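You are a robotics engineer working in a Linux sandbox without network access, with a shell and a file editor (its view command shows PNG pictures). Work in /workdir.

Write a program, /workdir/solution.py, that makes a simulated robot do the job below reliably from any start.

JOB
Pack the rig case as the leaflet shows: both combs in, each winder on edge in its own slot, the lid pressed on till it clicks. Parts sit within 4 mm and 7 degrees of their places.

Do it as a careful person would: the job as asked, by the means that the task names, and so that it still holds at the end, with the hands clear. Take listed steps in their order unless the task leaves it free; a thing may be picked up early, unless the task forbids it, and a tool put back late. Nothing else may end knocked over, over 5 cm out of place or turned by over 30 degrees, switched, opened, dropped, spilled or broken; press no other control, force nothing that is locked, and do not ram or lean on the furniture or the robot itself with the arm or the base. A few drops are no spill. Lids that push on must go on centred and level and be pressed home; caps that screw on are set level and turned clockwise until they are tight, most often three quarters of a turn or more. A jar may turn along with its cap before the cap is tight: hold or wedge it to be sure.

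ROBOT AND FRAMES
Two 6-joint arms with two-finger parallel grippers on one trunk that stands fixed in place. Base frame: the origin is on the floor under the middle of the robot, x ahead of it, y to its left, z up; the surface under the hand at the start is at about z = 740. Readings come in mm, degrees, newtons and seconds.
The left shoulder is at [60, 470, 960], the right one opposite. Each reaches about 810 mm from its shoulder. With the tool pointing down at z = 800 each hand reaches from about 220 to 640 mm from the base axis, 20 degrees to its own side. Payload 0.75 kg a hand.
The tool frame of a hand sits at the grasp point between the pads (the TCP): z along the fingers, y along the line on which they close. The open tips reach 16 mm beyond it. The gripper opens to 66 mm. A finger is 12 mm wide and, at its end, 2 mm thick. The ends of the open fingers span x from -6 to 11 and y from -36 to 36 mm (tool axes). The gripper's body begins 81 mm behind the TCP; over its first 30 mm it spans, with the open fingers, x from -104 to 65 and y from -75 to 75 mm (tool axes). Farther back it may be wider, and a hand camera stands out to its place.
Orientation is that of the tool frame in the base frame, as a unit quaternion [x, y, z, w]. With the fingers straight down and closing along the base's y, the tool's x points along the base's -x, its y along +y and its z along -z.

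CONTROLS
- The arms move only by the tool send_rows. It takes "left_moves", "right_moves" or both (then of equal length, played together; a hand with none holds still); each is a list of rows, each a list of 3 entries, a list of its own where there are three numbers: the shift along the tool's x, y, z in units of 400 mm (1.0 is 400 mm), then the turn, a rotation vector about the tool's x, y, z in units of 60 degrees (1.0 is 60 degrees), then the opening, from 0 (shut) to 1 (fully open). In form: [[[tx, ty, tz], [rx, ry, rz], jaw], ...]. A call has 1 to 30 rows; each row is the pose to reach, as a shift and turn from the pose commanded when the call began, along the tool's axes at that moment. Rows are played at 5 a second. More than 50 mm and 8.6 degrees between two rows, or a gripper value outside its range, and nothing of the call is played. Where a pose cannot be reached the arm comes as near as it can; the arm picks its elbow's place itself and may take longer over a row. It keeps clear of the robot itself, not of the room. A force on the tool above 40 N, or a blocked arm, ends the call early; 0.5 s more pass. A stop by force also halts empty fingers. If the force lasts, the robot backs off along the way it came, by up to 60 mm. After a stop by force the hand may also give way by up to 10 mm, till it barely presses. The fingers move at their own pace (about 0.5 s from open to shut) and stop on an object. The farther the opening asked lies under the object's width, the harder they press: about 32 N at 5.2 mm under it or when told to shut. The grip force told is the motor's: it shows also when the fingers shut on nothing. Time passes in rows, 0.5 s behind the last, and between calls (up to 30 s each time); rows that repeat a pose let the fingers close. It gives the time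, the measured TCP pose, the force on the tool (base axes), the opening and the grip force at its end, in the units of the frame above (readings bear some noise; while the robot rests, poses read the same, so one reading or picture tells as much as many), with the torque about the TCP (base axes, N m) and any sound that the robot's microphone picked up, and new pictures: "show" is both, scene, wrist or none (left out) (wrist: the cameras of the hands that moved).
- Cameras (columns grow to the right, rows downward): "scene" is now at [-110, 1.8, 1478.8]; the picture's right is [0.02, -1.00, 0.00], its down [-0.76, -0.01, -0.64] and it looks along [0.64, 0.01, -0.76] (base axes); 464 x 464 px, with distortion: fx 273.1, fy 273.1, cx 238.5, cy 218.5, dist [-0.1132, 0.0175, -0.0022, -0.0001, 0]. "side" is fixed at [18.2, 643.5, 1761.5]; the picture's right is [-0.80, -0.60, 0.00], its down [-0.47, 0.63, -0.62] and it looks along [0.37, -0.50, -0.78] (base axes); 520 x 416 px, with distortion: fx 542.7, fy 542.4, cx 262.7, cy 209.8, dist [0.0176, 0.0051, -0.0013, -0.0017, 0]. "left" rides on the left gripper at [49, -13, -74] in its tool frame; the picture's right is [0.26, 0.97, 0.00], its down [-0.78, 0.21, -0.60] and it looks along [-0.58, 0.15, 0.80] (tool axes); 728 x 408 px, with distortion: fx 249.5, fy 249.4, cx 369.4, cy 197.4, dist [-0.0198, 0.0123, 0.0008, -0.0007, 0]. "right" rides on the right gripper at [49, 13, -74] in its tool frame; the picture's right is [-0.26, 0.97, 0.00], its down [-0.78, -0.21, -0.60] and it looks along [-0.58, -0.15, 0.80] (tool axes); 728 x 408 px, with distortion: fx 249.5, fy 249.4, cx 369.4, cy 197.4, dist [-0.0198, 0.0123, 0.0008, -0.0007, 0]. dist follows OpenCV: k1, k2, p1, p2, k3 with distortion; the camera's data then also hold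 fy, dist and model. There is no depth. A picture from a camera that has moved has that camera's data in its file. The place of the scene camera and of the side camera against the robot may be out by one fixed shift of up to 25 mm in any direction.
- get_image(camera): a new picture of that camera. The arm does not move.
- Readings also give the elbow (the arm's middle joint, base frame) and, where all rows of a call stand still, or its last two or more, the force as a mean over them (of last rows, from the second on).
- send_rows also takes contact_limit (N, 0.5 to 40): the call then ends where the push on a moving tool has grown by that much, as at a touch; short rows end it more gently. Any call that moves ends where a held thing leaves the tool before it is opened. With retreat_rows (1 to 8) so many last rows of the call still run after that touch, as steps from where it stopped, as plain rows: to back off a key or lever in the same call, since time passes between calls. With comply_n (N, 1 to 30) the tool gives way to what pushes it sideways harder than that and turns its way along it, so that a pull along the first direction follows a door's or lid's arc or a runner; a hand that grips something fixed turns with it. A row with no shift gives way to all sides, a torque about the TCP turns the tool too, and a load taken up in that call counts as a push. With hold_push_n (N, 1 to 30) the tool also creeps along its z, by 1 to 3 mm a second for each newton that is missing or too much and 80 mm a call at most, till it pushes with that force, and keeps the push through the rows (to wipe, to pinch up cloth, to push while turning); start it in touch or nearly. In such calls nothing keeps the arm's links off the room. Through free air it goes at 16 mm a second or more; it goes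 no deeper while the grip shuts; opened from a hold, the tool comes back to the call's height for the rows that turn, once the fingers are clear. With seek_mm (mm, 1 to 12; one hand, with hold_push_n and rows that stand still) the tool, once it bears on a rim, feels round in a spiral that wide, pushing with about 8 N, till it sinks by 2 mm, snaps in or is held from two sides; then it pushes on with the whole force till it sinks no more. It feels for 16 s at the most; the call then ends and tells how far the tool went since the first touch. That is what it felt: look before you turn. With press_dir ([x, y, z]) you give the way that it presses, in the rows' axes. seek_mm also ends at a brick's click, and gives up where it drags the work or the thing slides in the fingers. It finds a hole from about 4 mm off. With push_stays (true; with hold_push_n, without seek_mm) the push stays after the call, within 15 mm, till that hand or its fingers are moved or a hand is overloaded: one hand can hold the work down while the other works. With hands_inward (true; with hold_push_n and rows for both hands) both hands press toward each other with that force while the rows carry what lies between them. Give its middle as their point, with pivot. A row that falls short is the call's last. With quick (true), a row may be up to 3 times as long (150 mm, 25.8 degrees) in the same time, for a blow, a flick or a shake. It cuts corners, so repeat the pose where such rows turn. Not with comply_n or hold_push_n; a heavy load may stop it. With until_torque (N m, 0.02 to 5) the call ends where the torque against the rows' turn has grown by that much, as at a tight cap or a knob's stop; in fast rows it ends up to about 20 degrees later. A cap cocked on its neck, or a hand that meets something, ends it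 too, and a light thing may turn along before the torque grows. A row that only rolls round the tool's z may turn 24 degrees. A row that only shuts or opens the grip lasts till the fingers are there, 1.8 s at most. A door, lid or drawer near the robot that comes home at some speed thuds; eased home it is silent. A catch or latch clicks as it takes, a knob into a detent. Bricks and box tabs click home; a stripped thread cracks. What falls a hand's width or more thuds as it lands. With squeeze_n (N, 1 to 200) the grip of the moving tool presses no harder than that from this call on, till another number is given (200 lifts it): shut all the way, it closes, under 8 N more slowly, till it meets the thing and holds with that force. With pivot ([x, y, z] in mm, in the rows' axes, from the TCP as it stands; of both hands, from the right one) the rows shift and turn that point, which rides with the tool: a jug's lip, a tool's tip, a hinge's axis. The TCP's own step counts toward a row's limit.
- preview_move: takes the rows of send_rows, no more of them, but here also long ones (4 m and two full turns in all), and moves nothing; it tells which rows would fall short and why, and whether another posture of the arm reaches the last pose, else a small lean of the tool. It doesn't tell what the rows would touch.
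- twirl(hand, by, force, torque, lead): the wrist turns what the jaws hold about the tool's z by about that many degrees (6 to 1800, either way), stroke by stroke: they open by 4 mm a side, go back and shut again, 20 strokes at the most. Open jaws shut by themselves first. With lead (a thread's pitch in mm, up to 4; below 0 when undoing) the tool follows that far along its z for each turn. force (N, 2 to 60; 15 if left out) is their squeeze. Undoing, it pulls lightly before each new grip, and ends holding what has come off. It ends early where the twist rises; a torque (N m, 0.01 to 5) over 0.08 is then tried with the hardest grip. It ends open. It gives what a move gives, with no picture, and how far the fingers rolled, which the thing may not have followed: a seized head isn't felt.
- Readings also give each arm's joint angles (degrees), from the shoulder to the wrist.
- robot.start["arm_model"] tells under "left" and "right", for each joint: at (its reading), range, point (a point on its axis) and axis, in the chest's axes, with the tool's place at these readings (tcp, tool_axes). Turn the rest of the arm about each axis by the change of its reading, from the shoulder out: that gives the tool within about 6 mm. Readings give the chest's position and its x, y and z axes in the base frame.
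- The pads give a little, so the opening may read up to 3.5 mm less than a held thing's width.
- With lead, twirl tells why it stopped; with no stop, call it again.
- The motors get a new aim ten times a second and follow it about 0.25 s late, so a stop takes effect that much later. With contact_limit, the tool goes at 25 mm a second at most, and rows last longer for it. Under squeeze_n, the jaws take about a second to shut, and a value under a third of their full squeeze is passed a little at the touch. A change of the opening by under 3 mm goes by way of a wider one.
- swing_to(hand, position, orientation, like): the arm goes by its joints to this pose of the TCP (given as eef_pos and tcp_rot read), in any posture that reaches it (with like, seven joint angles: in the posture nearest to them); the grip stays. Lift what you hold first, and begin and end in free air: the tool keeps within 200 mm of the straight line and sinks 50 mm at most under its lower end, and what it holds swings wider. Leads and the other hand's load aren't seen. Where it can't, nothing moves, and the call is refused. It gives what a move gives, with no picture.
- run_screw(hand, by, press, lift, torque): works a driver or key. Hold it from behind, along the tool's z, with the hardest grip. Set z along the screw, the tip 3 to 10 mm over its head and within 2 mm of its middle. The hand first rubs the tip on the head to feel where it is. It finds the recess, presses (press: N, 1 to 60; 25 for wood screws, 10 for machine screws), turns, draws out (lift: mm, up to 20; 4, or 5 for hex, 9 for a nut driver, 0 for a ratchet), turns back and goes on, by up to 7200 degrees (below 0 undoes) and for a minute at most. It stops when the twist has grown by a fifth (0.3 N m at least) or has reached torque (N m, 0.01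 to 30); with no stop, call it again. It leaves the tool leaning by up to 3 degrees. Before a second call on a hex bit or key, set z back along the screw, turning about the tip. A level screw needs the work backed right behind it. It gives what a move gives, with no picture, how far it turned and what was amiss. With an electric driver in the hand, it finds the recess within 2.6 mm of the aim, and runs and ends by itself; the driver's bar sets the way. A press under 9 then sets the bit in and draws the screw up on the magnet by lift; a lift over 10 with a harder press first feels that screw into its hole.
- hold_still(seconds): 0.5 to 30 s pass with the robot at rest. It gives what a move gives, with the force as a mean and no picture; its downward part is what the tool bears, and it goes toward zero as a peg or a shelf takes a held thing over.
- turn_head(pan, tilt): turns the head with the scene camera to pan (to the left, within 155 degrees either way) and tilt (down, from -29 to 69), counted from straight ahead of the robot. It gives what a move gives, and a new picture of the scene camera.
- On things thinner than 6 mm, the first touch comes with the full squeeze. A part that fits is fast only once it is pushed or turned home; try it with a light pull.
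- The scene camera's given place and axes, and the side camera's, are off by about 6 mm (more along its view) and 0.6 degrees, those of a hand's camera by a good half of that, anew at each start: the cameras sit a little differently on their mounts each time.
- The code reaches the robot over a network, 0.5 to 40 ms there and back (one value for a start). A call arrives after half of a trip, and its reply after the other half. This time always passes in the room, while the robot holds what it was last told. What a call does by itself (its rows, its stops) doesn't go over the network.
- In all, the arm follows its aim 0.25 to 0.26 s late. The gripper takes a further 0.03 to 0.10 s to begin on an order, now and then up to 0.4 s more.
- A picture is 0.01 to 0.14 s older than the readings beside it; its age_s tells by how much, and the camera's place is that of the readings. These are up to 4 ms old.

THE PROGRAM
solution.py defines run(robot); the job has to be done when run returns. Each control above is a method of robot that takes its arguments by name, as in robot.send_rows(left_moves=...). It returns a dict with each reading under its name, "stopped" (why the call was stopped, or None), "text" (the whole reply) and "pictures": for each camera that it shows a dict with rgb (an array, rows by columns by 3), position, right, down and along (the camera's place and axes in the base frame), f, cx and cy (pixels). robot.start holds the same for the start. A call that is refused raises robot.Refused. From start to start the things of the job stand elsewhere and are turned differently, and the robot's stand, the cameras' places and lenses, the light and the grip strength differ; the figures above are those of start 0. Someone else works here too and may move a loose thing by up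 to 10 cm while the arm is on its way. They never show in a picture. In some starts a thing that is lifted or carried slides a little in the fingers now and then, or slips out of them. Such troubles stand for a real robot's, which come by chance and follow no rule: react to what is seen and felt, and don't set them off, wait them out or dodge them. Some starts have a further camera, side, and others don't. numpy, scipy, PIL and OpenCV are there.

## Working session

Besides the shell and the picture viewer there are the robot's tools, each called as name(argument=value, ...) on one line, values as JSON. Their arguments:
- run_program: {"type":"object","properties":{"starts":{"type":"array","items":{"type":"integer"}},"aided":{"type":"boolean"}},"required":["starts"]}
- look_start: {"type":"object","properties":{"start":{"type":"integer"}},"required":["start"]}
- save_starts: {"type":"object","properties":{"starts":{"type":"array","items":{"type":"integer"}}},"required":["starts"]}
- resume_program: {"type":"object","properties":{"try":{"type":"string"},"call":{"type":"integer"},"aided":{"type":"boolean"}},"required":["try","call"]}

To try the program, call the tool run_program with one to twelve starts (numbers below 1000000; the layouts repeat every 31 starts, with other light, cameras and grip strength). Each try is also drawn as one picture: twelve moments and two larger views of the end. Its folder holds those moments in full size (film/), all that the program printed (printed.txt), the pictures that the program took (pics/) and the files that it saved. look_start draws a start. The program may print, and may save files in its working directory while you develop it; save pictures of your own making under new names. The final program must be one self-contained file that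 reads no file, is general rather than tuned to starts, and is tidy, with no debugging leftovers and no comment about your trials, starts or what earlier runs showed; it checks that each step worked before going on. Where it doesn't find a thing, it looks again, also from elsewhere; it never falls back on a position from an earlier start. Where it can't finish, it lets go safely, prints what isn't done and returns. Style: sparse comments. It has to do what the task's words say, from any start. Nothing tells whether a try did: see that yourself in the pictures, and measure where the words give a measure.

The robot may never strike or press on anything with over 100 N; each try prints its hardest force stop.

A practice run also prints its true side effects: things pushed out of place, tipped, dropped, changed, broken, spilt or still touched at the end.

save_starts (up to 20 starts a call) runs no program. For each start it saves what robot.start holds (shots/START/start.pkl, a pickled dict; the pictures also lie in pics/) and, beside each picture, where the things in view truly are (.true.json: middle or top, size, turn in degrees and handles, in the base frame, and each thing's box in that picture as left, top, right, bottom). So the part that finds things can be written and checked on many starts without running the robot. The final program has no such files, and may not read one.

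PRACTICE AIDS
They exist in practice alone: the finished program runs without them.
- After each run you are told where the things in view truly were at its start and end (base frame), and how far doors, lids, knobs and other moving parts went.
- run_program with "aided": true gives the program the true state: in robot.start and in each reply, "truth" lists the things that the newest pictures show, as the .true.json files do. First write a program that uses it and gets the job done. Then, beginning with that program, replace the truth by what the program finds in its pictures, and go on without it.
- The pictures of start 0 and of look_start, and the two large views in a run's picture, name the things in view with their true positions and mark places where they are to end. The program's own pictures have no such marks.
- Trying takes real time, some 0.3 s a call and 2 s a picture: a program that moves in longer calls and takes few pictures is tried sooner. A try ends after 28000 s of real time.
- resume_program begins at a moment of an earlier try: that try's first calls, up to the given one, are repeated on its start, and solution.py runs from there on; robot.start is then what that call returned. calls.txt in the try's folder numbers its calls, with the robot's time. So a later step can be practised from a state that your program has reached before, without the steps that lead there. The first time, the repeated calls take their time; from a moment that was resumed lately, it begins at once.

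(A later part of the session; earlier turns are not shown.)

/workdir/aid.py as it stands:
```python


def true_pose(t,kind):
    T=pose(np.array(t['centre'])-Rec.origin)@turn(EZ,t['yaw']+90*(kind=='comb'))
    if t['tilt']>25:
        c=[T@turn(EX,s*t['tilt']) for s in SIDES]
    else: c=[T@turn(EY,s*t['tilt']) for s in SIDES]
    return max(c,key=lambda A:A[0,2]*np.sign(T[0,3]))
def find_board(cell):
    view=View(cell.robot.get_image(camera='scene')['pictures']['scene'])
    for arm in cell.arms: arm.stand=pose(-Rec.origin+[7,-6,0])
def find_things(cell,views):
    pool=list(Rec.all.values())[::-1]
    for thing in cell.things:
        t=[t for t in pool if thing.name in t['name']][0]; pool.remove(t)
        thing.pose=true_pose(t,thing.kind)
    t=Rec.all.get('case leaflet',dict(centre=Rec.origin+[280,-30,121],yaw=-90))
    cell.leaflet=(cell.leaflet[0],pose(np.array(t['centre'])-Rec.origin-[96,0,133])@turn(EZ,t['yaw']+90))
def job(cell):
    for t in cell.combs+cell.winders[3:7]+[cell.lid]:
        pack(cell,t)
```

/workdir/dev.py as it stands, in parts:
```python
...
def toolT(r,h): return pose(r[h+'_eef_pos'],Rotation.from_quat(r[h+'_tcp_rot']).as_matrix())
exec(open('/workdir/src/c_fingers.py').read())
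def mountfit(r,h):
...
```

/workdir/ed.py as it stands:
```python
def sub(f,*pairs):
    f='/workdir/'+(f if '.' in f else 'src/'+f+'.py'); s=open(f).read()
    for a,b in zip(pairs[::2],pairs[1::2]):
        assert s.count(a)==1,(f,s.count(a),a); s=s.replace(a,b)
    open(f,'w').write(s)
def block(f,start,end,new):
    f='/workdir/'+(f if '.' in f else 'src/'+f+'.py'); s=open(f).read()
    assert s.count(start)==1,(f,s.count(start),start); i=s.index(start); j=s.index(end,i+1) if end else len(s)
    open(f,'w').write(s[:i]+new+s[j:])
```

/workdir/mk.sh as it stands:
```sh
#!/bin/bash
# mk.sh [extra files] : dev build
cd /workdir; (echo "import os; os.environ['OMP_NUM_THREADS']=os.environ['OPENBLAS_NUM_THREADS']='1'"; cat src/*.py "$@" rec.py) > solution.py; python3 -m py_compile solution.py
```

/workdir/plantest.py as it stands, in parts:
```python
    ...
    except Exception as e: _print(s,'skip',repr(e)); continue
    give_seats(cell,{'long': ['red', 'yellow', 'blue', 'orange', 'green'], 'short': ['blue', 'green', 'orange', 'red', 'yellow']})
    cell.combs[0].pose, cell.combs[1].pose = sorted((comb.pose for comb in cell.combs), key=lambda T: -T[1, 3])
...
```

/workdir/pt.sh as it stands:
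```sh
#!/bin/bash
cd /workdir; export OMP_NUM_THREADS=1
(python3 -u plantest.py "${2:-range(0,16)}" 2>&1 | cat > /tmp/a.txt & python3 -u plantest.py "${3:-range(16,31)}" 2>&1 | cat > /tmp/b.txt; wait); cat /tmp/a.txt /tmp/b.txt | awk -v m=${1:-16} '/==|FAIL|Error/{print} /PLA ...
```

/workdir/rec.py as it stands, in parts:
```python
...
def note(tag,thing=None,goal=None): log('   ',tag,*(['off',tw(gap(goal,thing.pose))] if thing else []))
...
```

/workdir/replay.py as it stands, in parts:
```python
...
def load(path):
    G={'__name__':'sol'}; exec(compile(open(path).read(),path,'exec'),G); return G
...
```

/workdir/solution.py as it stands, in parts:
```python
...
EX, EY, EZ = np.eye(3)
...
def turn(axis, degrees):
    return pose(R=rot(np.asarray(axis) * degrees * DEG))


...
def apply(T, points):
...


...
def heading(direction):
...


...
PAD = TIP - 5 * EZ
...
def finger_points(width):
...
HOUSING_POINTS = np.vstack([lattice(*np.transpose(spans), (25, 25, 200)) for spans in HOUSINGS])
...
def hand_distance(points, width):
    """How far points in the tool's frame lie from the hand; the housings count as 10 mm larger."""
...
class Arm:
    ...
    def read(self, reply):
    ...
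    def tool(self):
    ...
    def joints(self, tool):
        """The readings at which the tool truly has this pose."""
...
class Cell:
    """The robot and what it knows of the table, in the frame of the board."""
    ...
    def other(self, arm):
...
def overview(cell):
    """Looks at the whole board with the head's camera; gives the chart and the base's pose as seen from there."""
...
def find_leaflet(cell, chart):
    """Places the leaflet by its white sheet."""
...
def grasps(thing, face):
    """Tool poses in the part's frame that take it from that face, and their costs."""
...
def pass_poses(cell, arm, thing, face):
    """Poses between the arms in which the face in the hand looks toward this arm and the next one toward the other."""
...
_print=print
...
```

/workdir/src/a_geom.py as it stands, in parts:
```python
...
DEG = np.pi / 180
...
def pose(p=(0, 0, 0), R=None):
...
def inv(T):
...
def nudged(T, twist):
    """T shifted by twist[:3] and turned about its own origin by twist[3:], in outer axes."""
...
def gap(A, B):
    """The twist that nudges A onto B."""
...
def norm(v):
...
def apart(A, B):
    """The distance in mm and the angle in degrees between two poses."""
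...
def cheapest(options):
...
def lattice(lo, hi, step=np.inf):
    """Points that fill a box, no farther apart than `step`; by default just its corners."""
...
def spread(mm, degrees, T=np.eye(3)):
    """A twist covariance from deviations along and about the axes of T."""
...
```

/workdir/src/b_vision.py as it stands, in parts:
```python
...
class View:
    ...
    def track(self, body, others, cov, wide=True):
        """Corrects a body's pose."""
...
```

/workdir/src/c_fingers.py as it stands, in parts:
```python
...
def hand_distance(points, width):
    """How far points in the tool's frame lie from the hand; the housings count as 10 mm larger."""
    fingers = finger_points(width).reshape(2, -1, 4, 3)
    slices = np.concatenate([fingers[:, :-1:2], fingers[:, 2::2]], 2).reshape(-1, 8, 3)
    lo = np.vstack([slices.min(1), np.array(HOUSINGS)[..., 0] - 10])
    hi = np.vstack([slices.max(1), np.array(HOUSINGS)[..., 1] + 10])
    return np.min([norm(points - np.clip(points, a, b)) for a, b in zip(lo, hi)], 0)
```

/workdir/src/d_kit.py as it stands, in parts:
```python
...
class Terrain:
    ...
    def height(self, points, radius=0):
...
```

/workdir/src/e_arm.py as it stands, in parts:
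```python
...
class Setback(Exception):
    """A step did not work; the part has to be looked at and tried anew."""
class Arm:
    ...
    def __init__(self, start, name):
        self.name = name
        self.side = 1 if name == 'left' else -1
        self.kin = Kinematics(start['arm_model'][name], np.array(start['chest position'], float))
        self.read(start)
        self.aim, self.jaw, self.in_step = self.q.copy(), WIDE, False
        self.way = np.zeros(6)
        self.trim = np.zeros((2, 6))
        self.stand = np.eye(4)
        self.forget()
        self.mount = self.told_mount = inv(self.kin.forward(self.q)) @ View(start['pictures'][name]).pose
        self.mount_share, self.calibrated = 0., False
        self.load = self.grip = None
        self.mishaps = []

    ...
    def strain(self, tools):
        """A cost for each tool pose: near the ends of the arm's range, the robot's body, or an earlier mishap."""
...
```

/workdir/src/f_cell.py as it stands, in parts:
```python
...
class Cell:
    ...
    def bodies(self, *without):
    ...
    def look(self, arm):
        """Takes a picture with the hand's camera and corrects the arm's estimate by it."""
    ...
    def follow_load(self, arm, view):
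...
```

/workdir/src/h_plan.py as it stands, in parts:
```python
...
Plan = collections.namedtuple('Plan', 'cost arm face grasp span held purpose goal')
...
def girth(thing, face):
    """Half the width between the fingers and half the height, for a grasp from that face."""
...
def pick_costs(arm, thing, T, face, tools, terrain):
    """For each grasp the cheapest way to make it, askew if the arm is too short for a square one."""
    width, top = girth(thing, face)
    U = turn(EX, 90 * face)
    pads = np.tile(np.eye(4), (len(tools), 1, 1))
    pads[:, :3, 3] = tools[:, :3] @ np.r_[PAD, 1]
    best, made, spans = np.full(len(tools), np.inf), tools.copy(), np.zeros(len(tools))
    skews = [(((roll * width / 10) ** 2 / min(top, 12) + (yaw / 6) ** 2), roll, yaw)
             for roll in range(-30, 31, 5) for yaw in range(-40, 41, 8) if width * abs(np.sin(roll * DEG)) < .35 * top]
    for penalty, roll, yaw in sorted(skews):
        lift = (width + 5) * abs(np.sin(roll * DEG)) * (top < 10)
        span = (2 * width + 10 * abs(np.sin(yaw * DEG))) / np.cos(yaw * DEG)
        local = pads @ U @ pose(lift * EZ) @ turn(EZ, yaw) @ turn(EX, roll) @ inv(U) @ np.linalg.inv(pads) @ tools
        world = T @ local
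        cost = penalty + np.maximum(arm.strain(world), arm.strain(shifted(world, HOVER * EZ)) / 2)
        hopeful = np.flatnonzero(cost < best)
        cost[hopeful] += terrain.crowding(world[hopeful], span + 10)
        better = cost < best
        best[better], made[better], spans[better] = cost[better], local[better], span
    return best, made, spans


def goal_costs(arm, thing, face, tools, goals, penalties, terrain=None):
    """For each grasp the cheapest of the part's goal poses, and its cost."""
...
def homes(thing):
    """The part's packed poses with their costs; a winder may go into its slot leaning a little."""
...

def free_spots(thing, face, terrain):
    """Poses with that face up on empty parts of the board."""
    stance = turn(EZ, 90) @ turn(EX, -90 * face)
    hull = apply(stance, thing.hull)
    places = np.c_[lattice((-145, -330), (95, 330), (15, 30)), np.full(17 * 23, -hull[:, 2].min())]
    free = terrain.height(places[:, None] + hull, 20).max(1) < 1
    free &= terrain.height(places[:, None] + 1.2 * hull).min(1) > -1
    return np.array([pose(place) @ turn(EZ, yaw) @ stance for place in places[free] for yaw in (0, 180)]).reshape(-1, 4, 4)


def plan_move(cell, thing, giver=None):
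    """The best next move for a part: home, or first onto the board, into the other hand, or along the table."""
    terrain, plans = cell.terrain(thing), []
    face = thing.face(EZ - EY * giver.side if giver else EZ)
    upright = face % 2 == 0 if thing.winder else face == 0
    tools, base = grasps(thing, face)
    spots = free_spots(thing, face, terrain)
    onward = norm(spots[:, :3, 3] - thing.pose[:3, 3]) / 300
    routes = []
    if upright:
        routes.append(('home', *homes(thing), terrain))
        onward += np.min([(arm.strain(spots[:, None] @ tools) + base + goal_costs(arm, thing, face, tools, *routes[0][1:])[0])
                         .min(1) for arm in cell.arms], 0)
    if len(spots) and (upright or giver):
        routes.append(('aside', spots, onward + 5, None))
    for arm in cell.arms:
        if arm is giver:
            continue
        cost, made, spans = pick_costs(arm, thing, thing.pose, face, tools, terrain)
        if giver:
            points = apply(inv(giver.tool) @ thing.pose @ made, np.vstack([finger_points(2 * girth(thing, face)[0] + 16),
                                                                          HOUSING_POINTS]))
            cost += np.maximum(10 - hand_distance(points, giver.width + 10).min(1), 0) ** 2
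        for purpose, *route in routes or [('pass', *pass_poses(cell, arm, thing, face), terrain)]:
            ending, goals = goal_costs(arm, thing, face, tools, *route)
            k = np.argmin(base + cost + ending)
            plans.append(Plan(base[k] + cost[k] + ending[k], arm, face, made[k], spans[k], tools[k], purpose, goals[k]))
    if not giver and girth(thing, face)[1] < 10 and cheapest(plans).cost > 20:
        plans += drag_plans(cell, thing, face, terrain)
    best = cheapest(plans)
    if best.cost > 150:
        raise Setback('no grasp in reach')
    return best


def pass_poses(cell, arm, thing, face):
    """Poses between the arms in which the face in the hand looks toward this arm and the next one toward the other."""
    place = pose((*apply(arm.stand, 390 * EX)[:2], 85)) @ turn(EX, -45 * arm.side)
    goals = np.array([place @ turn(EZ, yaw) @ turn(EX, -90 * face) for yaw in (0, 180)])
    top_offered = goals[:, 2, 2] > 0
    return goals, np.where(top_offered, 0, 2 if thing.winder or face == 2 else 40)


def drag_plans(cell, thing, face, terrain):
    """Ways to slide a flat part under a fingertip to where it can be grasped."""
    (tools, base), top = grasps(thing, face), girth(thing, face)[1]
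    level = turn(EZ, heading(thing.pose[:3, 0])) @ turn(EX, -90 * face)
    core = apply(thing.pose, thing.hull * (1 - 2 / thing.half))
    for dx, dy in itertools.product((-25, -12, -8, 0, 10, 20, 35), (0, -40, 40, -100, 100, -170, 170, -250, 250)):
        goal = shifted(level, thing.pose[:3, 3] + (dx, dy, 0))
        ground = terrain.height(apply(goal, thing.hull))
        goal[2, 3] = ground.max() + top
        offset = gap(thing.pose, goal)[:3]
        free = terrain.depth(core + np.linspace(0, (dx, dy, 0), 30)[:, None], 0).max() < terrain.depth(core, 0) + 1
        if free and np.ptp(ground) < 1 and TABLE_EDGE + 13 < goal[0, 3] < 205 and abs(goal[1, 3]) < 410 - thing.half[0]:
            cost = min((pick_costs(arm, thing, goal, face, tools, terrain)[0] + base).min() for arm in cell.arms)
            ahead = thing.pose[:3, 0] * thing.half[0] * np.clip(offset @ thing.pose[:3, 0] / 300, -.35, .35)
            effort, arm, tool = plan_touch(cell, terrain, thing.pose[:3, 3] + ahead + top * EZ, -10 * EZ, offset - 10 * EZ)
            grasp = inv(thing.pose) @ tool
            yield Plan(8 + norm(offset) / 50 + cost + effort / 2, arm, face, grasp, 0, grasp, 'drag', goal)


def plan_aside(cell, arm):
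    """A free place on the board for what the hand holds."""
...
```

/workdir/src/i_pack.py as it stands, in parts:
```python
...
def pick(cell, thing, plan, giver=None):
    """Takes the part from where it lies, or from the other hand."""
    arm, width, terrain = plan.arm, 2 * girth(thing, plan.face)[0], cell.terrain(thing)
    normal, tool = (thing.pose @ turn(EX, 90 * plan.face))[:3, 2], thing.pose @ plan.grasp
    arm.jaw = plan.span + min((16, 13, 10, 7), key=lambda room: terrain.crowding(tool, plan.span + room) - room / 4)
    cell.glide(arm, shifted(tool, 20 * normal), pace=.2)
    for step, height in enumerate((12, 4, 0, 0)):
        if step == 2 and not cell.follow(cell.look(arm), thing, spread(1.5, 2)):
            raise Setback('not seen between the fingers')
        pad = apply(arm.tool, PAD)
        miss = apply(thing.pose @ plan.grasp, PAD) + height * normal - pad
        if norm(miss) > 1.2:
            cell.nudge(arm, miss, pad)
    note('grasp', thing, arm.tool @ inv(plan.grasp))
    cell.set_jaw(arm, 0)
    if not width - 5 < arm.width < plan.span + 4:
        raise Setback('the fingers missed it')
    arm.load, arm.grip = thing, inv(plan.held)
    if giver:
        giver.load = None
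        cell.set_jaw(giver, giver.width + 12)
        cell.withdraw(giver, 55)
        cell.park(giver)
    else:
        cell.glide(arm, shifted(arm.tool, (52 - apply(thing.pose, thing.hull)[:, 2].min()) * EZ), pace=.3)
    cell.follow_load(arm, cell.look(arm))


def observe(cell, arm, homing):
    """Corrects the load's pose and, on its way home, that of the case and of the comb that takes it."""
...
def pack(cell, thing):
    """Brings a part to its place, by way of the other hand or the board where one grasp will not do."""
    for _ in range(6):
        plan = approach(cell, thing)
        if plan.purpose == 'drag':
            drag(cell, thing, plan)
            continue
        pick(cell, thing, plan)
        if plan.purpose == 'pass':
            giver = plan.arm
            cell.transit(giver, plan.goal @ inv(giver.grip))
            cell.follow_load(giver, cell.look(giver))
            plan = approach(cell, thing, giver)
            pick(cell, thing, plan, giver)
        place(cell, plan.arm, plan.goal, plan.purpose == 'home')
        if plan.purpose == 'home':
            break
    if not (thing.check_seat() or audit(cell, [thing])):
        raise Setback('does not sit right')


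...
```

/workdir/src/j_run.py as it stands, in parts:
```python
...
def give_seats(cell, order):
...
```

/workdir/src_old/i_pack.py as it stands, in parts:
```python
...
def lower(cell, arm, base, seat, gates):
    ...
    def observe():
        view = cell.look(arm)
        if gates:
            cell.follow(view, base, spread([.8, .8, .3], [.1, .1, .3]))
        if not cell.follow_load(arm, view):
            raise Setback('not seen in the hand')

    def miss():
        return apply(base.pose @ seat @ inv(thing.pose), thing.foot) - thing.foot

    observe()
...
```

View /workdir/v/a.png

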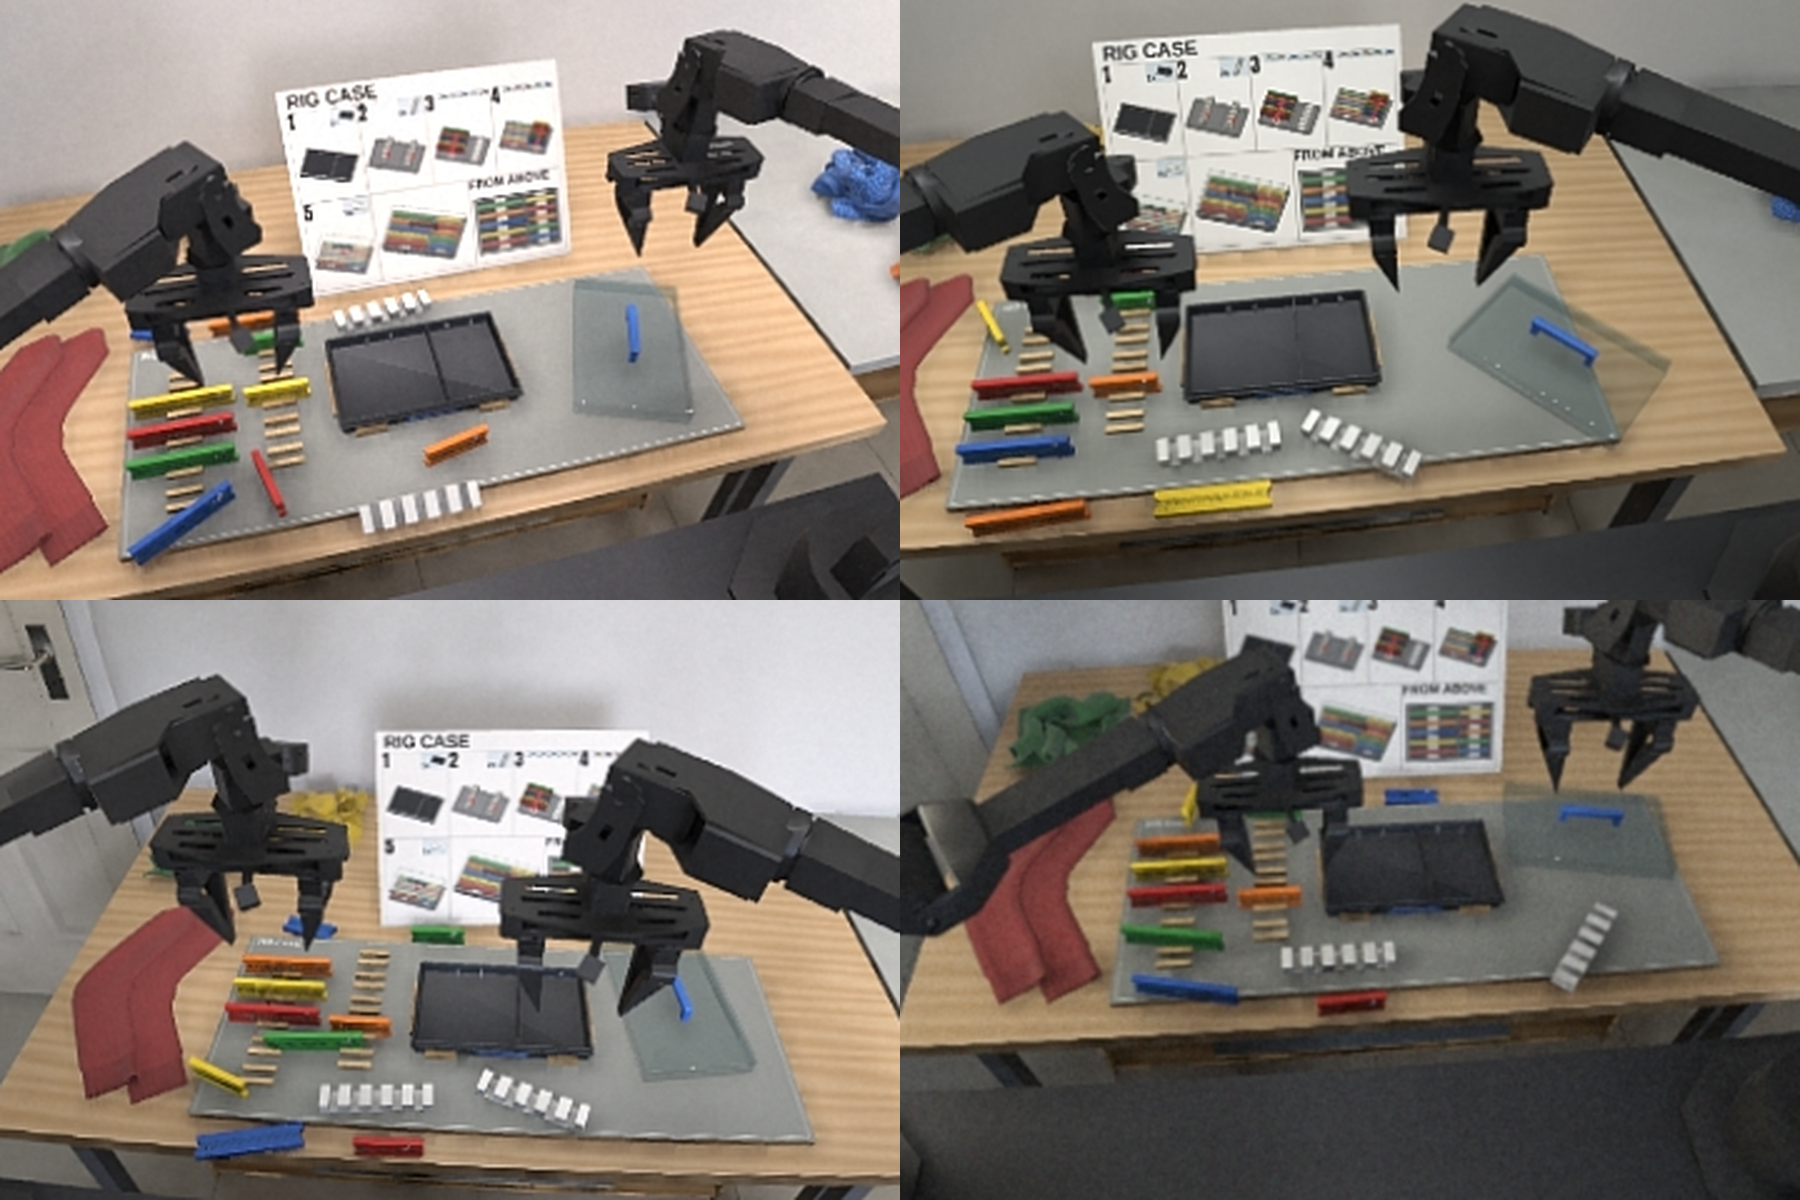

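```bash
cd /workdir && cat tleaf.py | head -40; cat ed.py; grep -h "leaflet" runs/*/*/*.txt 2>/dev/null | head -3; ls runs | tail -5; ls runs/012* | head
```

```text
exec(open('/workdir/tf.py').read().split("if __name__")[0])
ims=[]
for n in sys.argv[1:]:
    V,T=loadds(n); V[0].reach,V[0].spacing=2000,1.7; c=FC(); sh,P=find_leaflet(c,Chart(V[0]))
    g=lattice((0,-230,-20),(0,230,300),1).reshape(2,461,321,3)[0]
    v=max(V[1:],key=lambda v:v.sees(apply(P,g[20:200,40:140].reshape(-1,3))).mean()*-(unit(v.pose[:3,3]-P[:3,3])@P[:3,0]))
    f=v.track((sh,P),B,spread([5,5,.5],[.2,.5,2])); print(f.matched,f.share,gap(P,f.pose).round(2),read_leaflet(v,f.pose))
    im=cv2.remap(v.rgb,v.project(apply(f.pose,g)).astype(np.float32),None,1).astype(np.uint8).transpose(1,0,2)[::-1,::-1]
    ims.append(im)
dev.grid(ims,2,'v/a.png')
def sub(f,*pairs):
    f='/workdir/'+(f if '.' in f else 'src/'+f+'.py'); s=open(f).read()
    for a,b in zip(pairs[::2],pairs[1::2]):
        assert s.count(a)==1,(f,s.count(a),a); s=s.replace(a,b)
    open(f,'w').write(s)
def block(f,start,end,new):
    f='/workdir/'+(f if '.' in f else 'src/'+f+'.py'); s=open(f).read()
    assert s.count(start)==1,(f,s.count(start),start); i=s.index(start); j=s.index(end,i+1) if end else len(s)
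    open(f,'w').write(s[:i]+new+s[j:])
012_start18
012_start20
012_start25
012_start29
013_start18
runs/012_start12:
calls.txt
film
film.png
log.txt
pics
printed.txt
rec.pkl
solution.py
```

```bash
cd /workdir && export OMP_NUM_THREADS=1 && cat > /tmp/lf.py <<'E'
import os,sys,pickle,json,glob
os.environ['LOGF']='/dev/null'
exec(open('/workdir/solution.py').read())
class R:
    Refused=KeyError
    def turn_head(s,**k): return s.start
out={}
for s in range(31):
    r=R(); r.start=pickle.load(open(f'shots/{s}/start.pkl','rb'))
    cell=Cell(r); cell.parked=set(cell.arms)
    try:
        chart,stand=overview(cell); find_leaflet(cell,chart); out[s]=cell.leaflet[1]
        _print(s,out[s][:3,3].round(),round(heading(out[s][:3,0])),end=' | ')
    except Setback as e: _print(s,e)
pickle.dump(out,open('leaf.pkl','wb'))
E
python3 /tmp/lf.py
```

```text
0 [ 189. -100.  -12.] 1 | 1 [196. -20. -12.] -8 | 2 [195. 138. -12.] 0 | 3 [206. -83. -12.] 4 | 4 [199. -64. -12.] 4 | 5 [203.   1. -12.] -9 | 6 [225.  36. -12.] -11 | 7 [ 365. -498.  -12.] -33 | 8 [175. -67. -12.] -7 | 9 [207.   2. -12.] 9 | 10 [ 225. -186.  -12.] 2 | 11 [224. -14. -12.] -7 | 12 [168.  40. -12.] 4 | 13 [189. -30. -12.] 2 | 14 [165. 139. -12.] 5 | 15 [192.  69. -12.] 1 | 16 [173. -47. -12.] -3 | 17 [ 283. -368.  -12.] 2 | 18 [213. -72. -12.] 8 | 19 [312. 547. -12.] 11 | 20 [269. 350. -12.] -1 | 21 [171.  96. -12.] 6 | 22 [218. -55. -12.] 6 | 23 [205.  78. -12.] -1 | 24 [172. -13. -12.] -1 | 25 [348. 544. -12.] 24 | 26 [186. 259. -12.] -12 | 27 [181.  -8. -12.] -5 | 28 [172. -85. -12.] -7 | 29 [ 184. -251.  -12.] -4 | 30 [ 157. -147.  -12.] 0 | 
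```

```bash
cd /workdir && export OMP_NUM_THREADS=1 && PYTHONPATH=. python3 - <<'E'
from ed import *
sub('h_plan',"(yaw / 6) ** 2), roll, yaw)","(yaw / 7) ** 2), roll, yaw)","range(-40, 41, 8) if width","range(-48, 49, 8) if width",
    "TABLE_EDGE + 13 <","TABLE_EDGE + 11 <")
sub('i_pack',"""    cell.follow_load(arm, cell.look(arm))


def observe""","""    view = cell.look(arm)
    shares = np.linspace(0, 1, int(apart(plan.held, plan.grasp)[1] / 7) + 1)
    guessed = [arm.tool @ inv(nudged(plan.held, share * gap(plan.held, plan.grasp))) for share in shares]
    thing.pose = max(guessed, key=lambda T: view.track((thing.shape, T), cell.bodies(thing), spread(1.5, 2.5)).evidence)
    cell.follow_load(arm, view)
    note('held %s' % (gap(inv(arm.grip), plan.held)[3:] / DEG).round())


def observe""",
"""        pick(cell, thing, plan)
        if plan.purpose == 'pass':""","""        pick(cell, thing, plan)
        if plan.arm.strain(plan.goal @ inv(plan.arm.grip)) > 30 or apart(inv(plan.arm.grip), plan.held)[1] > 14:
            plan = plan._replace(purpose='aside', goal=plan_aside(cell, plan.arm))
        if plan.purpose == 'pass':""")
sub('plantest.py',"    give_seats(cell,","""    if s in (2,3,6,23,24,27,28): cell.leaflet=(cell.leaflet[0],pickle.load(open('leaf.pkl','rb'))[s])
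    if s==26: cell.leaflet=(cell.leaflet[0],pose((203,0,-12)))
    give_seats(cell,""")
E
./mk.sh; time ./pt.sh 13 "(2,3,6,23)" "(24,26,27,28)"
```

```text
== 2 [ 507. -155.  752.]
 comb at [-196. 45. 3.] right home cost 15.08 face 0 pad [-13. 0. 5.5] pitch 40.0 skew [-5. 0.3 -8. ] goal [0. 45.6 12.5] 
 long orange at [145. 212. 3.] left aside cost 19.81 face 0 pad [-24. 0. 8.] pitch 40.0 skew [14.9 2.1 15.9] goal [-130. 120. 15.] 
 short blue at [163. 351. -1.] left drag cost 62.22 face 1 pad [-1. -0.4 11.4] pitch -40.83 skew [0. 0. 0.] goal [173. 351. -7.5] 
 short blue at [173. 351. -7.5] left pass cost 59.78 face 1 pad [0. 0. 3.8] pitch 40.0 skew [0. -0. -48.] goal [-117. 155. 85.] 
== 3 [507.  45. 752.]
 short yellow at [-207. -37. -7.] right pass cost 14.76 face 3 pad [24. -0. 2.9] pitch 16.0 skew [0. 0. 0.] goal [-117. -45. 85.] 
 short green at [160. 61. -7.] left drag cost 32.66 face 1 pad [-13.4 0.2 11.4] pitch -39.26 skew [0. 0. 0.] goal [170. 231. -7.5] 
 short green at [170. 231. -7.5] left drag cost 25.62 face 1 pad [-3.1 2.2 10.7] pitch 18.35 skew [0. 0. 0.] goal [170. 271. -7.5] 
 short green at [170. 271. -7.5] left pass cost 16.38 face 1 pad [-24. 0. 3.6] pitch 32.0 skew [0. 0. 24.] goal [-117. -45. 85.] 
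== 6 [ 507. -105.  752.]
 short yellow at [172. 331. -1.] left pass cost 21.94 face 1 pad [0. 0. 3.8] pitch 40.0 skew [-0. -0. -24.] goal [-117. 105. 85.] 
 short blue at [155. 253. -7.] left drag cost 18.65 face 3 pad [12.8 -1.8 11.3] pitch -29.74 skew [0. 0. 0.] goal [175. 353. -7.5] 
== 23 [507.  -5. 752.]
 long yellow at [-200. 88. -7.] left drag cost 15.69 face 3 pad [-0. 0. 9.4] pitch -0.0 skew [0. 0. 0.] goal [-212. 88. -7.5] 
== 24 [507. -55. 752.]
 short green at [148. 97. 3.] left aside cost 22.91 face 0 pad [24. 0. 8.] pitch 40.0 skew [-19.9 -2.8 15.8] goal [-115. 90. 15.] 
 short blue at [162. 303. -7.] left pass cost 36.17 face 3 pad [24. -0. 3.6] pitch 32.0 skew [-4.9 -1. 24. ] goal [-117. 55. 85.] 
== 26 [ 507. -155.  752.]
 short green at [123. 183. 15.] left aside cost 19.93 face 0 pad [-24. 0. 8.] pitch 40.0 skew [20. 1.4 7.9] goal [-130. 180. 15.] 
 short blue at [157. -27. -7.] right drag cost 35.41 face 3 pad [-4.9 -1.8 11.3] pitch -29.87 skew [0. 0. 0.] goal [167. -67. -7.5] 
 short blue at [167. -67. -7.5] right pass cost 28.3 face 3 pad [24. -0. 3.6] pitch 32.0 skew [0. 0. -24.] goal [-117. 155. 85.] 
 short blue at [-117. 155. 85.] left aside cost 35.01 face 0 pad [-24. 0. 8.] pitch 48.0 skew [9.7 2.8 31.9] goal [-130. 150. 15.] 
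== 27 [557.  -5. 752.]
 short red at [-203. 71. -7.] left drag cost 23.12 face 1 pad [-0. -0. 9.4] pitch -0.0 skew [0. 0. 0.] goal [-211. 71. -7.5] 
 short red at [-211. 71. -7.5] left pass cost 14.96 face 1 pad [-24. 0. 2.9] pitch 16.0 skew [0. 0. 0.] goal [-167. 5. 85.] 
 short blue at [132. 95. 15.] left home cost 38.91 face 0 pad [24. 0. 12.] pitch 40.0 skew [-29.6 -6.3 23.4] goal [-52.3 -68.8 22. ] 
== 28 [507.  -5. 752.]
 long orange at [159. 243. -7.] left drag cost 18.56 face 3 pad [7.6 -1.7 11.3] pitch -30.0 skew [0. 0. 0.] goal [179. 283. -7.5] 
 short orange at [-210. 205. -7.] left pass cost 21.64 face 3 pad [24. 0. 1.8] pitch -0.0 skew [5. -0. -0.] goal [-117. 5. 85.] 
real	1m21.351s
user	2m19.963s
sys	0m3.695s
```

```bash
cd /workdir && export OMP_NUM_THREADS=1 && cat > /tmp/h.py <<'E'
import os,sys,pickle,json,glob
os.environ['LOGF']='/dev/null'
exec(open('/workdir/solution.py').read())
class R: pass
r=R(); r.start=pickle.load(open('shots/26/start.pkl','rb'))
cell=Cell(r)
for arm in cell.arms: arm.stand=pose(-np.array([507,-155,752.]))
give_seats(cell,{'long': ['red', 'yellow', 'blue', 'orange', 'green'], 'short': ['blue', 'green', 'orange', 'red', 'yellow']})
for c in cell.combs: c.pose=c.home
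terrain=cell.terrain()
for X in (390,420,450):
 for t in (cell.winders[9],cell.winders[0]):
  for giver in cell.arms[1:]:
    arm=cell.other(giver)
    tools,base=grasps(t,3)
    goals,pen=pass_poses(cell,giver,t,3); goals[:,0,3]+=X-390
    for k in range(len(tools)):
      U=turn(EX,-270); pad=apply(U@tools[k],PAD); pitch=np.arcsin((U@tools[k])[2,0])/DEG
      if not (pad[0]>-1 and round(pitch) in (0,16,32) and round(pad[0]) in (0,24) and base[k]<3.9): continue
      line='%d %s pad %d pitch %d:'%(X,t.kind,round(pad[0]),round(pitch))
      for G in goals:
        gs=giver.strain(G@tools[k])
        if not np.isfinite(gs): line+='  giver inf'; continue
        giver.q=giver.joints(G@tools[k]); giver.width=28; t.pose=G
        face=t.face(EZ-EY*giver.side); tl,b=grasps(t,face)
        st=arm.strain(G@tl)
        points=apply(inv(giver.tool)@G@tl,np.vstack([finger_points(25),HOUSING_POINTS]))
        d=np.maximum(10-hand_distance(points,38).min(1),0)**2
        j=np.argmin(b+st+d); V=turn(EX,-90*face)
        line+='  giver %.1f zx %.1f taker base %.1f strain %.1f dist %.1f pad %d pitch %d |'%(gs,giver.tool[0,2],b[j],st[j],d[j],round(apply(V@tl[j],PAD)[0]),round(np.arcsin((V@tl[j])[2,0])/DEG))
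      _print(line)
E
python3 /tmp/h.py
```

```text
390 short pad 0 pitch 0:  giver 0.0 zx 0.0 taker base 2.0 strain 0.0 dist 58.9 pad 24 pitch 32 |  giver inf
390 short pad 24 pitch 0:  giver 0.0 zx -0.0 taker base 3.1 strain 0.6 dist 0.0 pad -24 pitch -8 |  giver inf
390 short pad 0 pitch 16:  giver 0.0 zx -0.3 taker base 2.0 strain 2.5 dist 4.1 pad -24 pitch 8 |  giver inf
390 short pad 24 pitch 16:  giver 0.0 zx -0.3 taker base 1.1 strain 0.0 dist 0.1 pad -12 pitch 0 |  giver inf
390 short pad 0 pitch 32:  giver 0.0 zx -0.5 taker base 2.0 strain 2.5 dist 0.0 pad -24 pitch 8 |  giver inf
390 short pad 24 pitch 32:  giver 0.1 zx -0.5 taker base 0.7 strain 0.0 dist 0.0 pad -12 pitch 8 |  giver inf
390 short pad 0 pitch 0:  giver inf  giver 0.0 zx 0.0 taker base 2.0 strain 0.0 dist 58.9 pad -24 pitch 32 |
390 short pad 0 pitch 16:  giver inf  giver 0.0 zx -0.3 taker base 2.0 strain 2.5 dist 4.1 pad 24 pitch 8 |
390 short pad 0 pitch 32:  giver inf  giver 0.0 zx -0.5 taker base 2.0 strain 2.5 dist 0.0 pad 24 pitch 8 |
390 long pad 24 pitch 0:  giver 0.0 zx -0.0 taker base 3.1 strain 0.6 dist 0.0 pad -24 pitch -8 |  giver inf
390 long pad 24 pitch 16:  giver 0.0 zx -0.3 taker base 1.1 strain 0.0 dist 0.1 pad -12 pitch 0 |  giver inf
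390 long pad 24 pitch 32:  giver 0.1 zx -0.5 taker base 0.7 strain 0.0 dist 0.0 pad -12 pitch 8 |  giver inf
420 short pad 0 pitch 0:  giver 0.0 zx 0.0 taker base 1.8 strain 3.7 dist 27.7 pad -24 pitch 16 |  giver inf
420 short pad 24 pitch 0:  giver 0.0 zx 0.0 taker base 3.1 strain 0.2 dist 0.0 pad -24 pitch -8 |  giver inf
420 short pad 0 pitch 16:  giver 0.0 zx -0.3 taker base 1.8 strain 3.7 dist 0.0 pad -24 pitch 16 |  giver 3.9 zx 0.3 taker base 1.8 strain 0.0 dist 0.0 pad -24 pitch 16 |
420 short pad 24 pitch 16:  giver 0.0 zx -0.3 taker base 1.1 strain 0.0 dist 0.1 pad -12 pitch 0 |  giver 3.9 zx 0.3 taker base 0.0 strain 0.0 dist 0.0 pad 0 pitch 16 |
420 short pad 0 pitch 32:  giver 0.7 zx -0.5 taker base 1.8 strain 3.7 dist 0.0 pad -24 pitch 16 |  giver inf
420 short pad 24 pitch 32:  giver inf  giver inf
420 short pad 0 pitch 0:  giver inf  giver 0.0 zx 0.0 taker base 1.8 strain 3.7 dist 27.7 pad 24 pitch 16 |
420 short pad 0 pitch 16:  giver 3.9 zx 0.3 taker base 1.8 strain 0.0 dist 0.0 pad 24 pitch 16 |  giver 0.0 zx -0.3 taker base 1.8 strain 3.7 dist 0.0 pad 24 pitch 16 |
420 short pad 0 pitch 32:  giver inf  giver 0.7 zx -0.5 taker base 1.8 strain 3.7 dist 0.0 pad 24 pitch 16 |
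420 long pad 24 pitch 0:  giver 0.0 zx 0.0 taker base 3.1 strain 0.2 dist 0.0 pad -24 pitch -8 |  giver inf
420 long pad 24 pitch 16:  giver 0.0 zx -0.3 taker base 1.1 strain 0.0 dist 0.1 pad -12 pitch 0 |  giver 3.9 zx 0.3 taker base 0.0 strain 0.0 dist 0.0 pad 0 pitch 16 |
420 long pad 24 pitch 32:  giver inf  giver inf
450 short pad 0 pitch 0:  giver 0.0 zx 0.0 taker base 1.8 strain 4.4 dist 27.7 pad -24 pitch 16 |  giver inf
450 short pad 24 pitch 0:  giver 0.0 zx 0.0 taker base 3.1 strain 0.0 dist 0.0 pad -24 pitch -8 |  giver inf
450 short pad 0 pitch 16:  giver 0.0 zx -0.3 taker base 1.8 strain 4.4 dist 0.0 pad -24 pitch 16 |  giver inf
450 short pad 24 pitch 16:  giver 0.0 zx -0.3 taker base 1.1 strain 0.0 dist 0.1 pad -12 pitch 0 |  giver 4.3 zx 0.3 taker base 0.0 strain 0.0 dist 0.0 pad 0 pitch 16 |
450 short pad 0 pitch 32:  giver inf  giver inf
450 short pad 24 pitch 32:  giver inf  giver inf
450 short pad 0 pitch 0:  giver inf  giver 0.0 zx 0.0 taker base 1.8 strain 4.4 dist 27.7 pad 24 pitch 16 |
450 short pad 0 pitch 16:  giver inf  giver 0.0 zx -0.3 taker base 1.8 strain 4.4 dist 0.0 pad 24 pitch 16 |
450 short pad 0 pitch 32:  giver inf  giver inf
450 long pad 24 pitch 0:  giver 0.0 zx 0.0 taker base 3.1 strain 0.0 dist 0.0 pad -24 pitch -8 |  giver inf
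450 long pad 24 pitch 16:  giver 0.0 zx -0.3 taker base 1.1 strain 0.0 dist 0.1 pad -12 pitch 0 |  giver 4.3 zx 0.3 taker base 0.0 strain 0.0 dist 0.0 pad 0 pitch 16 |
450 long pad 24 pitch 32:  giver inf  giver inf
```

```bash
cd /workdir && export OMP_NUM_THREADS=1 && PYTHONPATH=. python3 - <<'E'
from ed import *
block('h_plan',"def plan_move(","def pass_poses(",'''def plan_move(cell, thing, giver=None):
    """The best next move for a part: home, or first onto the board, into the other hand, or along the table."""
    terrain, plans = cell.terrain(thing), []
    face = thing.face(EZ - EY * giver.side if giver else EZ)
    upright = face % 2 == 0 if thing.winder else face == 0
    tools, base = grasps(thing, face)
    spots = free_spots(thing, face, terrain)
    onward = norm(spots[:, :3, 3] - thing.pose[:3, 3]) / 300 + (5 if upright or giver else 15)
    homing = {arm: goal_costs(arm, thing, face, tools, *homes(thing), terrain) for arm in cell.arms if upright}
    if upright:
        onward += np.min([(arm.strain(spots[:, None] @ tools) + base + homing[arm][0]).min(1) for arm in homing], 0)
    for arm in cell.arms:
        if arm is giver:
            continue
        cost, made, spans = pick_costs(arm, thing, thing.pose, face, tools, terrain)
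        if giver:
            hand = np.vstack([finger_points(2 * girth(thing, face)[0] + 16), HOUSING_POINTS])
            cost += (10 - hand_distance(apply(inv(giver.tool) @ thing.pose @ made, hand), giver.width + 10)).clip(0) ** 2
        routes = {'aside': goal_costs(arm, thing, face, tools, spots, onward)}
        if upright:
            routes['home'] = homing[arm]
        elif not giver:
            routes['pass'] = pass_costs(arm, thing, face, tools, terrain)
        for purpose, (ending, goals) in routes.items():
            k = np.argmin(base + cost + ending)
            plans.append(Plan(base[k] + cost[k] + ending[k], arm, face, made[k], spans[k], tools[k], purpose, goals[k]))
    if not giver and girth(thing, face)[1] < 10 and cheapest(plans).cost > 20:
        plans += drag_plans(cell, thing, face, terrain)
    best = cheapest(plans)
    if best.cost > 150:
        raise Setback('no grasp in reach')
    return best


''')
block('h_plan',"def pass_poses(","def drag_plans(",'''def pass_costs(arm, thing, face, tools, terrain):
    """As goal_costs, for holding the part out between the arms with its next face and a free end toward the other."""
    place = pose((*apply(arm.stand, 390 * EX)[:2], 85)) @ turn(EX, -45 * arm.side)
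    goals = np.array([place @ turn(EZ, yaw) @ turn(EX, -90 * face) for yaw in (0, 180)])
    bottom_offered = (goals[:, 2, 2] < 0) * (2 if thing.winder or face == 2 else 40)
    cost, goals = goal_costs(arm, thing, face, tools, goals, bottom_offered, terrain)
    covered = apply(tools, PAD - np.outer([15, 70], EZ))[..., 0]
    free_end = thing.half[0] + np.maximum(covered.min(1), -covered.max(1))
    return cost + (48 - free_end).clip(0) ** 2 / 2, goals


''')
sub('h_plan',"""    free &= terrain.height(places[:, None] + 1.2 * hull).min(1) > -1
    return np.array([pose(place) @ turn(EZ, yaw) @ stance for place in places[free] for yaw in (0, 180)]).reshape(-1, 4, 4)""",
"""    free &= terrain.height(places[:, None] + 1.2 * hull).min(1) > -1
    if not free.any():
        raise Setback('no free place on the board')
    return np.array([pose(place) @ turn(EZ, yaw) @ stance for place in places[free] for yaw in (0, 180)])""")
sub('c_fingers','''"""How far points in the tool's frame lie from the hand;''','''"""How far sets of points in the tool's frame keep from the hand;''',"for a, b in zip(lo, hi)], 0)","for a, b in zip(lo, hi)], (0, -1))")
E
./mk.sh; time ./pt.sh 19 "(2,3,6,11,12)" "(24,26,27,28)"
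```

```text
== 2 [ 507. -155.  752.]
FAIL comb [-196.   45.    3.] [ 0.0348995  -0.99939083  0.        ] no free place on the board
FAIL comb [123.  29.   8.] [-0.10452846  0.9945219   0.        ] no free place on the board
 long orange at [145. 212. 3.] left aside cost 19.81 face 0 pad [-24. 0. 8.] pitch 40.0 skew [14.9 2.1 15.9] goal [-130. 120. 15.] 
 short blue at [163. 351. -1.] left drag cost 62.22 face 1 pad [-1. -0.4 11.4] pitch -40.83 skew [0. 0. 0.] goal [173. 351. -7.5] 
 short blue at [173. 351. -7.5] left pass cost 59.78 face 1 pad [0. 0. 3.8] pitch 40.0 skew [0. -0. -48.] goal [-117. 155. 85.] 
FAIL lid [ -27. -289.   25.] [ 0.93358043 -0.35836795  0.        ] no free place on the board
== 3 [507.  45. 752.]
 short green at [160. 61. -7.] left drag cost 32.66 face 1 pad [-13.4 0.2 11.4] pitch -39.26 skew [0. 0. 0.] goal [170. 231. -7.5] 
 short green at [170. 231. -7.5] left drag cost 25.62 face 1 pad [-3.1 2.2 10.7] pitch 18.35 skew [0. 0. 0.] goal [170. 271. -7.5] 
FAIL lid [ -68. -294.   25.] [ 0.80901699 -0.58778525  0.        ] no free place on the board
== 6 [ 507. -105.  752.]
 short yellow at [172. 331. -1.] left pass cost 21.94 face 1 pad [0. 0. 3.8] pitch 40.0 skew [-0. -0. -24.] goal [-117. 105. 85.] 
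FAIL lid [ -55. -290.   25.] [1. 0. 0.] no free place on the board
== 11 [457. -55. 752.]
FAIL lid [  33. -302.   25.] [-0.9612617   0.27563736  0.        ] no free place on the board
== 12 [ 457. -105.  752.]
FAIL lid [ -47. -333.   25.] [0.93358043 0.35836795 0.        ] no free place on the board
== 24 [507. -55. 752.]
 short green at [148. 97. 3.] left aside cost 22.91 face 0 pad [24. 0. 8.] pitch 40.0 skew [-19.9 -2.8 15.8] goal [-115. 90. 15.] 
 short blue at [162. 303. -7.] left pass cost 36.17 face 3 pad [24. -0. 3.6] pitch 32.0 skew [-4.9 -1. 24. ] goal [-117. 55. 85.] 
FAIL lid [  23. -242.   25.] [-0.99026807 -0.1391731   0.        ] no free place on the board
== 26 [ 507. -155.  752.]
 short green at [123. 183. 15.] left aside cost 19.93 face 0 pad [-24. 0. 8.] pitch 40.0 skew [20. 1.4 7.9] goal [-130. 180. 15.] 
 short blue at [157. -27. -7.] right drag cost 35.41 face 3 pad [-4.9 -1.8 11.3] pitch -29.87 skew [0. 0. 0.] goal [167. -67. -7.5] 
 short blue at [167. -67. -7.5] right drag cost 28.43 face 3 pad [-4.8 -1.7 11.3] pitch -29.99 skew [0. 0. 0.] goal [167. -107. -7.5] 
 short blue at [167. -107. -7.5] right pass cost 21.26 face 3 pad [-12. 0. 3.4] pitch 24.0 skew [-5. 0.3 -8. ] goal [-117. 155. 85.] 
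FAIL lid [  55. -270.   25.] [0.190809   0.98162718 0.        ] no free place on the board
== 27 [557.  -5. 752.]
 short red at [-203. 71. -7.] left drag cost 23.12 face 1 pad [-0. -0. 9.4] pitch -0.0 skew [0. 0. 0.] goal [-211. 71. -7.5] 
 short blue at [132. 95. 15.] left home cost 38.91 face 0 pad [24. 0. 12.] pitch 40.0 skew [-29.6 -6.3 23.4] goal [-52.3 -68.8 22. ] 
FAIL lid [ -28. -329.   25.] [ 0.57357644 -0.81915204  0.        ] no free place on the board
== 28 [507.  -5. 752.]
 short orange at [-210. 205. -7.] left pass cost 21.64 face 3 pad [24. 0. 1.8] pitch -0.0 skew [5. -0. -0.] goal [-117. 5. 85.] 
FAIL lid [  13. -324.   25.] [-0.9945219  -0.10452846  0.        ] no free place on the board
real	1m9.255s
user	2m9.804s
sys	0m3.469s
```

```bash
cd /workdir && export OMP_NUM_THREADS=1 && PYTHONPATH=. python3 - <<'E'
from ed import *
block('h_plan',"def free_spots(","def plan_move(",'''def free_spots(thing, face, terrain, otherwise):
    """Poses with that face up on empty parts of the board; if there is none, the pose `otherwise`."""
    stance = turn(EZ, 90) @ turn(EX, -90 * face)
    hull = apply(stance, thing.hull)
    places = lattice((-145, -330), (95, 330), (15, 30)) @ np.eye(2, 3) - hull[:, 2].min() * EZ
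    free = terrain.height(places[:, None] + hull, 20).max(1) < 1
    free &= terrain.height(places[:, None] + 1.2 * hull.clip(-70, 70)).min(1) > -1
    return np.array([pose(place) @ turn(EZ, yaw) @ stance for place in places[free] for yaw in (0, 180)] or [otherwise])


''')
sub('h_plan',"""    spots = free_spots(thing, face, terrain)
    onward""","""    spots = free_spots(thing, face, terrain, giver.source if giver else thing.pose)
    onward""","""    spots = free_spots(thing, face, terrain)
    way""","""    spots = free_spots(thing, face, terrain, arm.source)
    way""")
sub('e_arm',"self.load = self.grip = None","self.load = self.grip = self.source = None")
sub('i_pack',"    arm.load, arm.grip = thing, inv(plan.held)\n","    arm.load, arm.grip, arm.source = thing, inv(plan.held), giver.source if giver else thing.pose\n")
E
./mk.sh; time ./pt.sh 25 "(2,)" "(12,26)"
```

```text
== 2 [ 507. -155.  752.]
 short blue at [163. 351. -1.] left drag cost 62.22 face 1 pad [-1. -0.4 11.4] pitch -40.83 skew [0. 0. 0.] goal [173. 351. -7.5] 
 short blue at [173. 351. -7.5] left pass cost 59.78 face 1 pad [0. 0. 3.8] pitch 40.0 skew [0. -0. -48.] goal [-117. 155. 85.] 
== 26 [ 507. -155.  752.]
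 short blue at [157. -27. -7.] right drag cost 35.41 face 3 pad [-4.9 -1.8 11.3] pitch -29.87 skew [0. 0. 0.] goal [167. -67. -7.5] 
 short blue at [167. -67. -7.5] right drag cost 28.43 face 3 pad [-4.8 -1.7 11.3] pitch -29.99 skew [0. 0. 0.] goal [167. -107. -7.5] 
real	0m37.354s
user	0m47.974s
sys	0m1.871s
```

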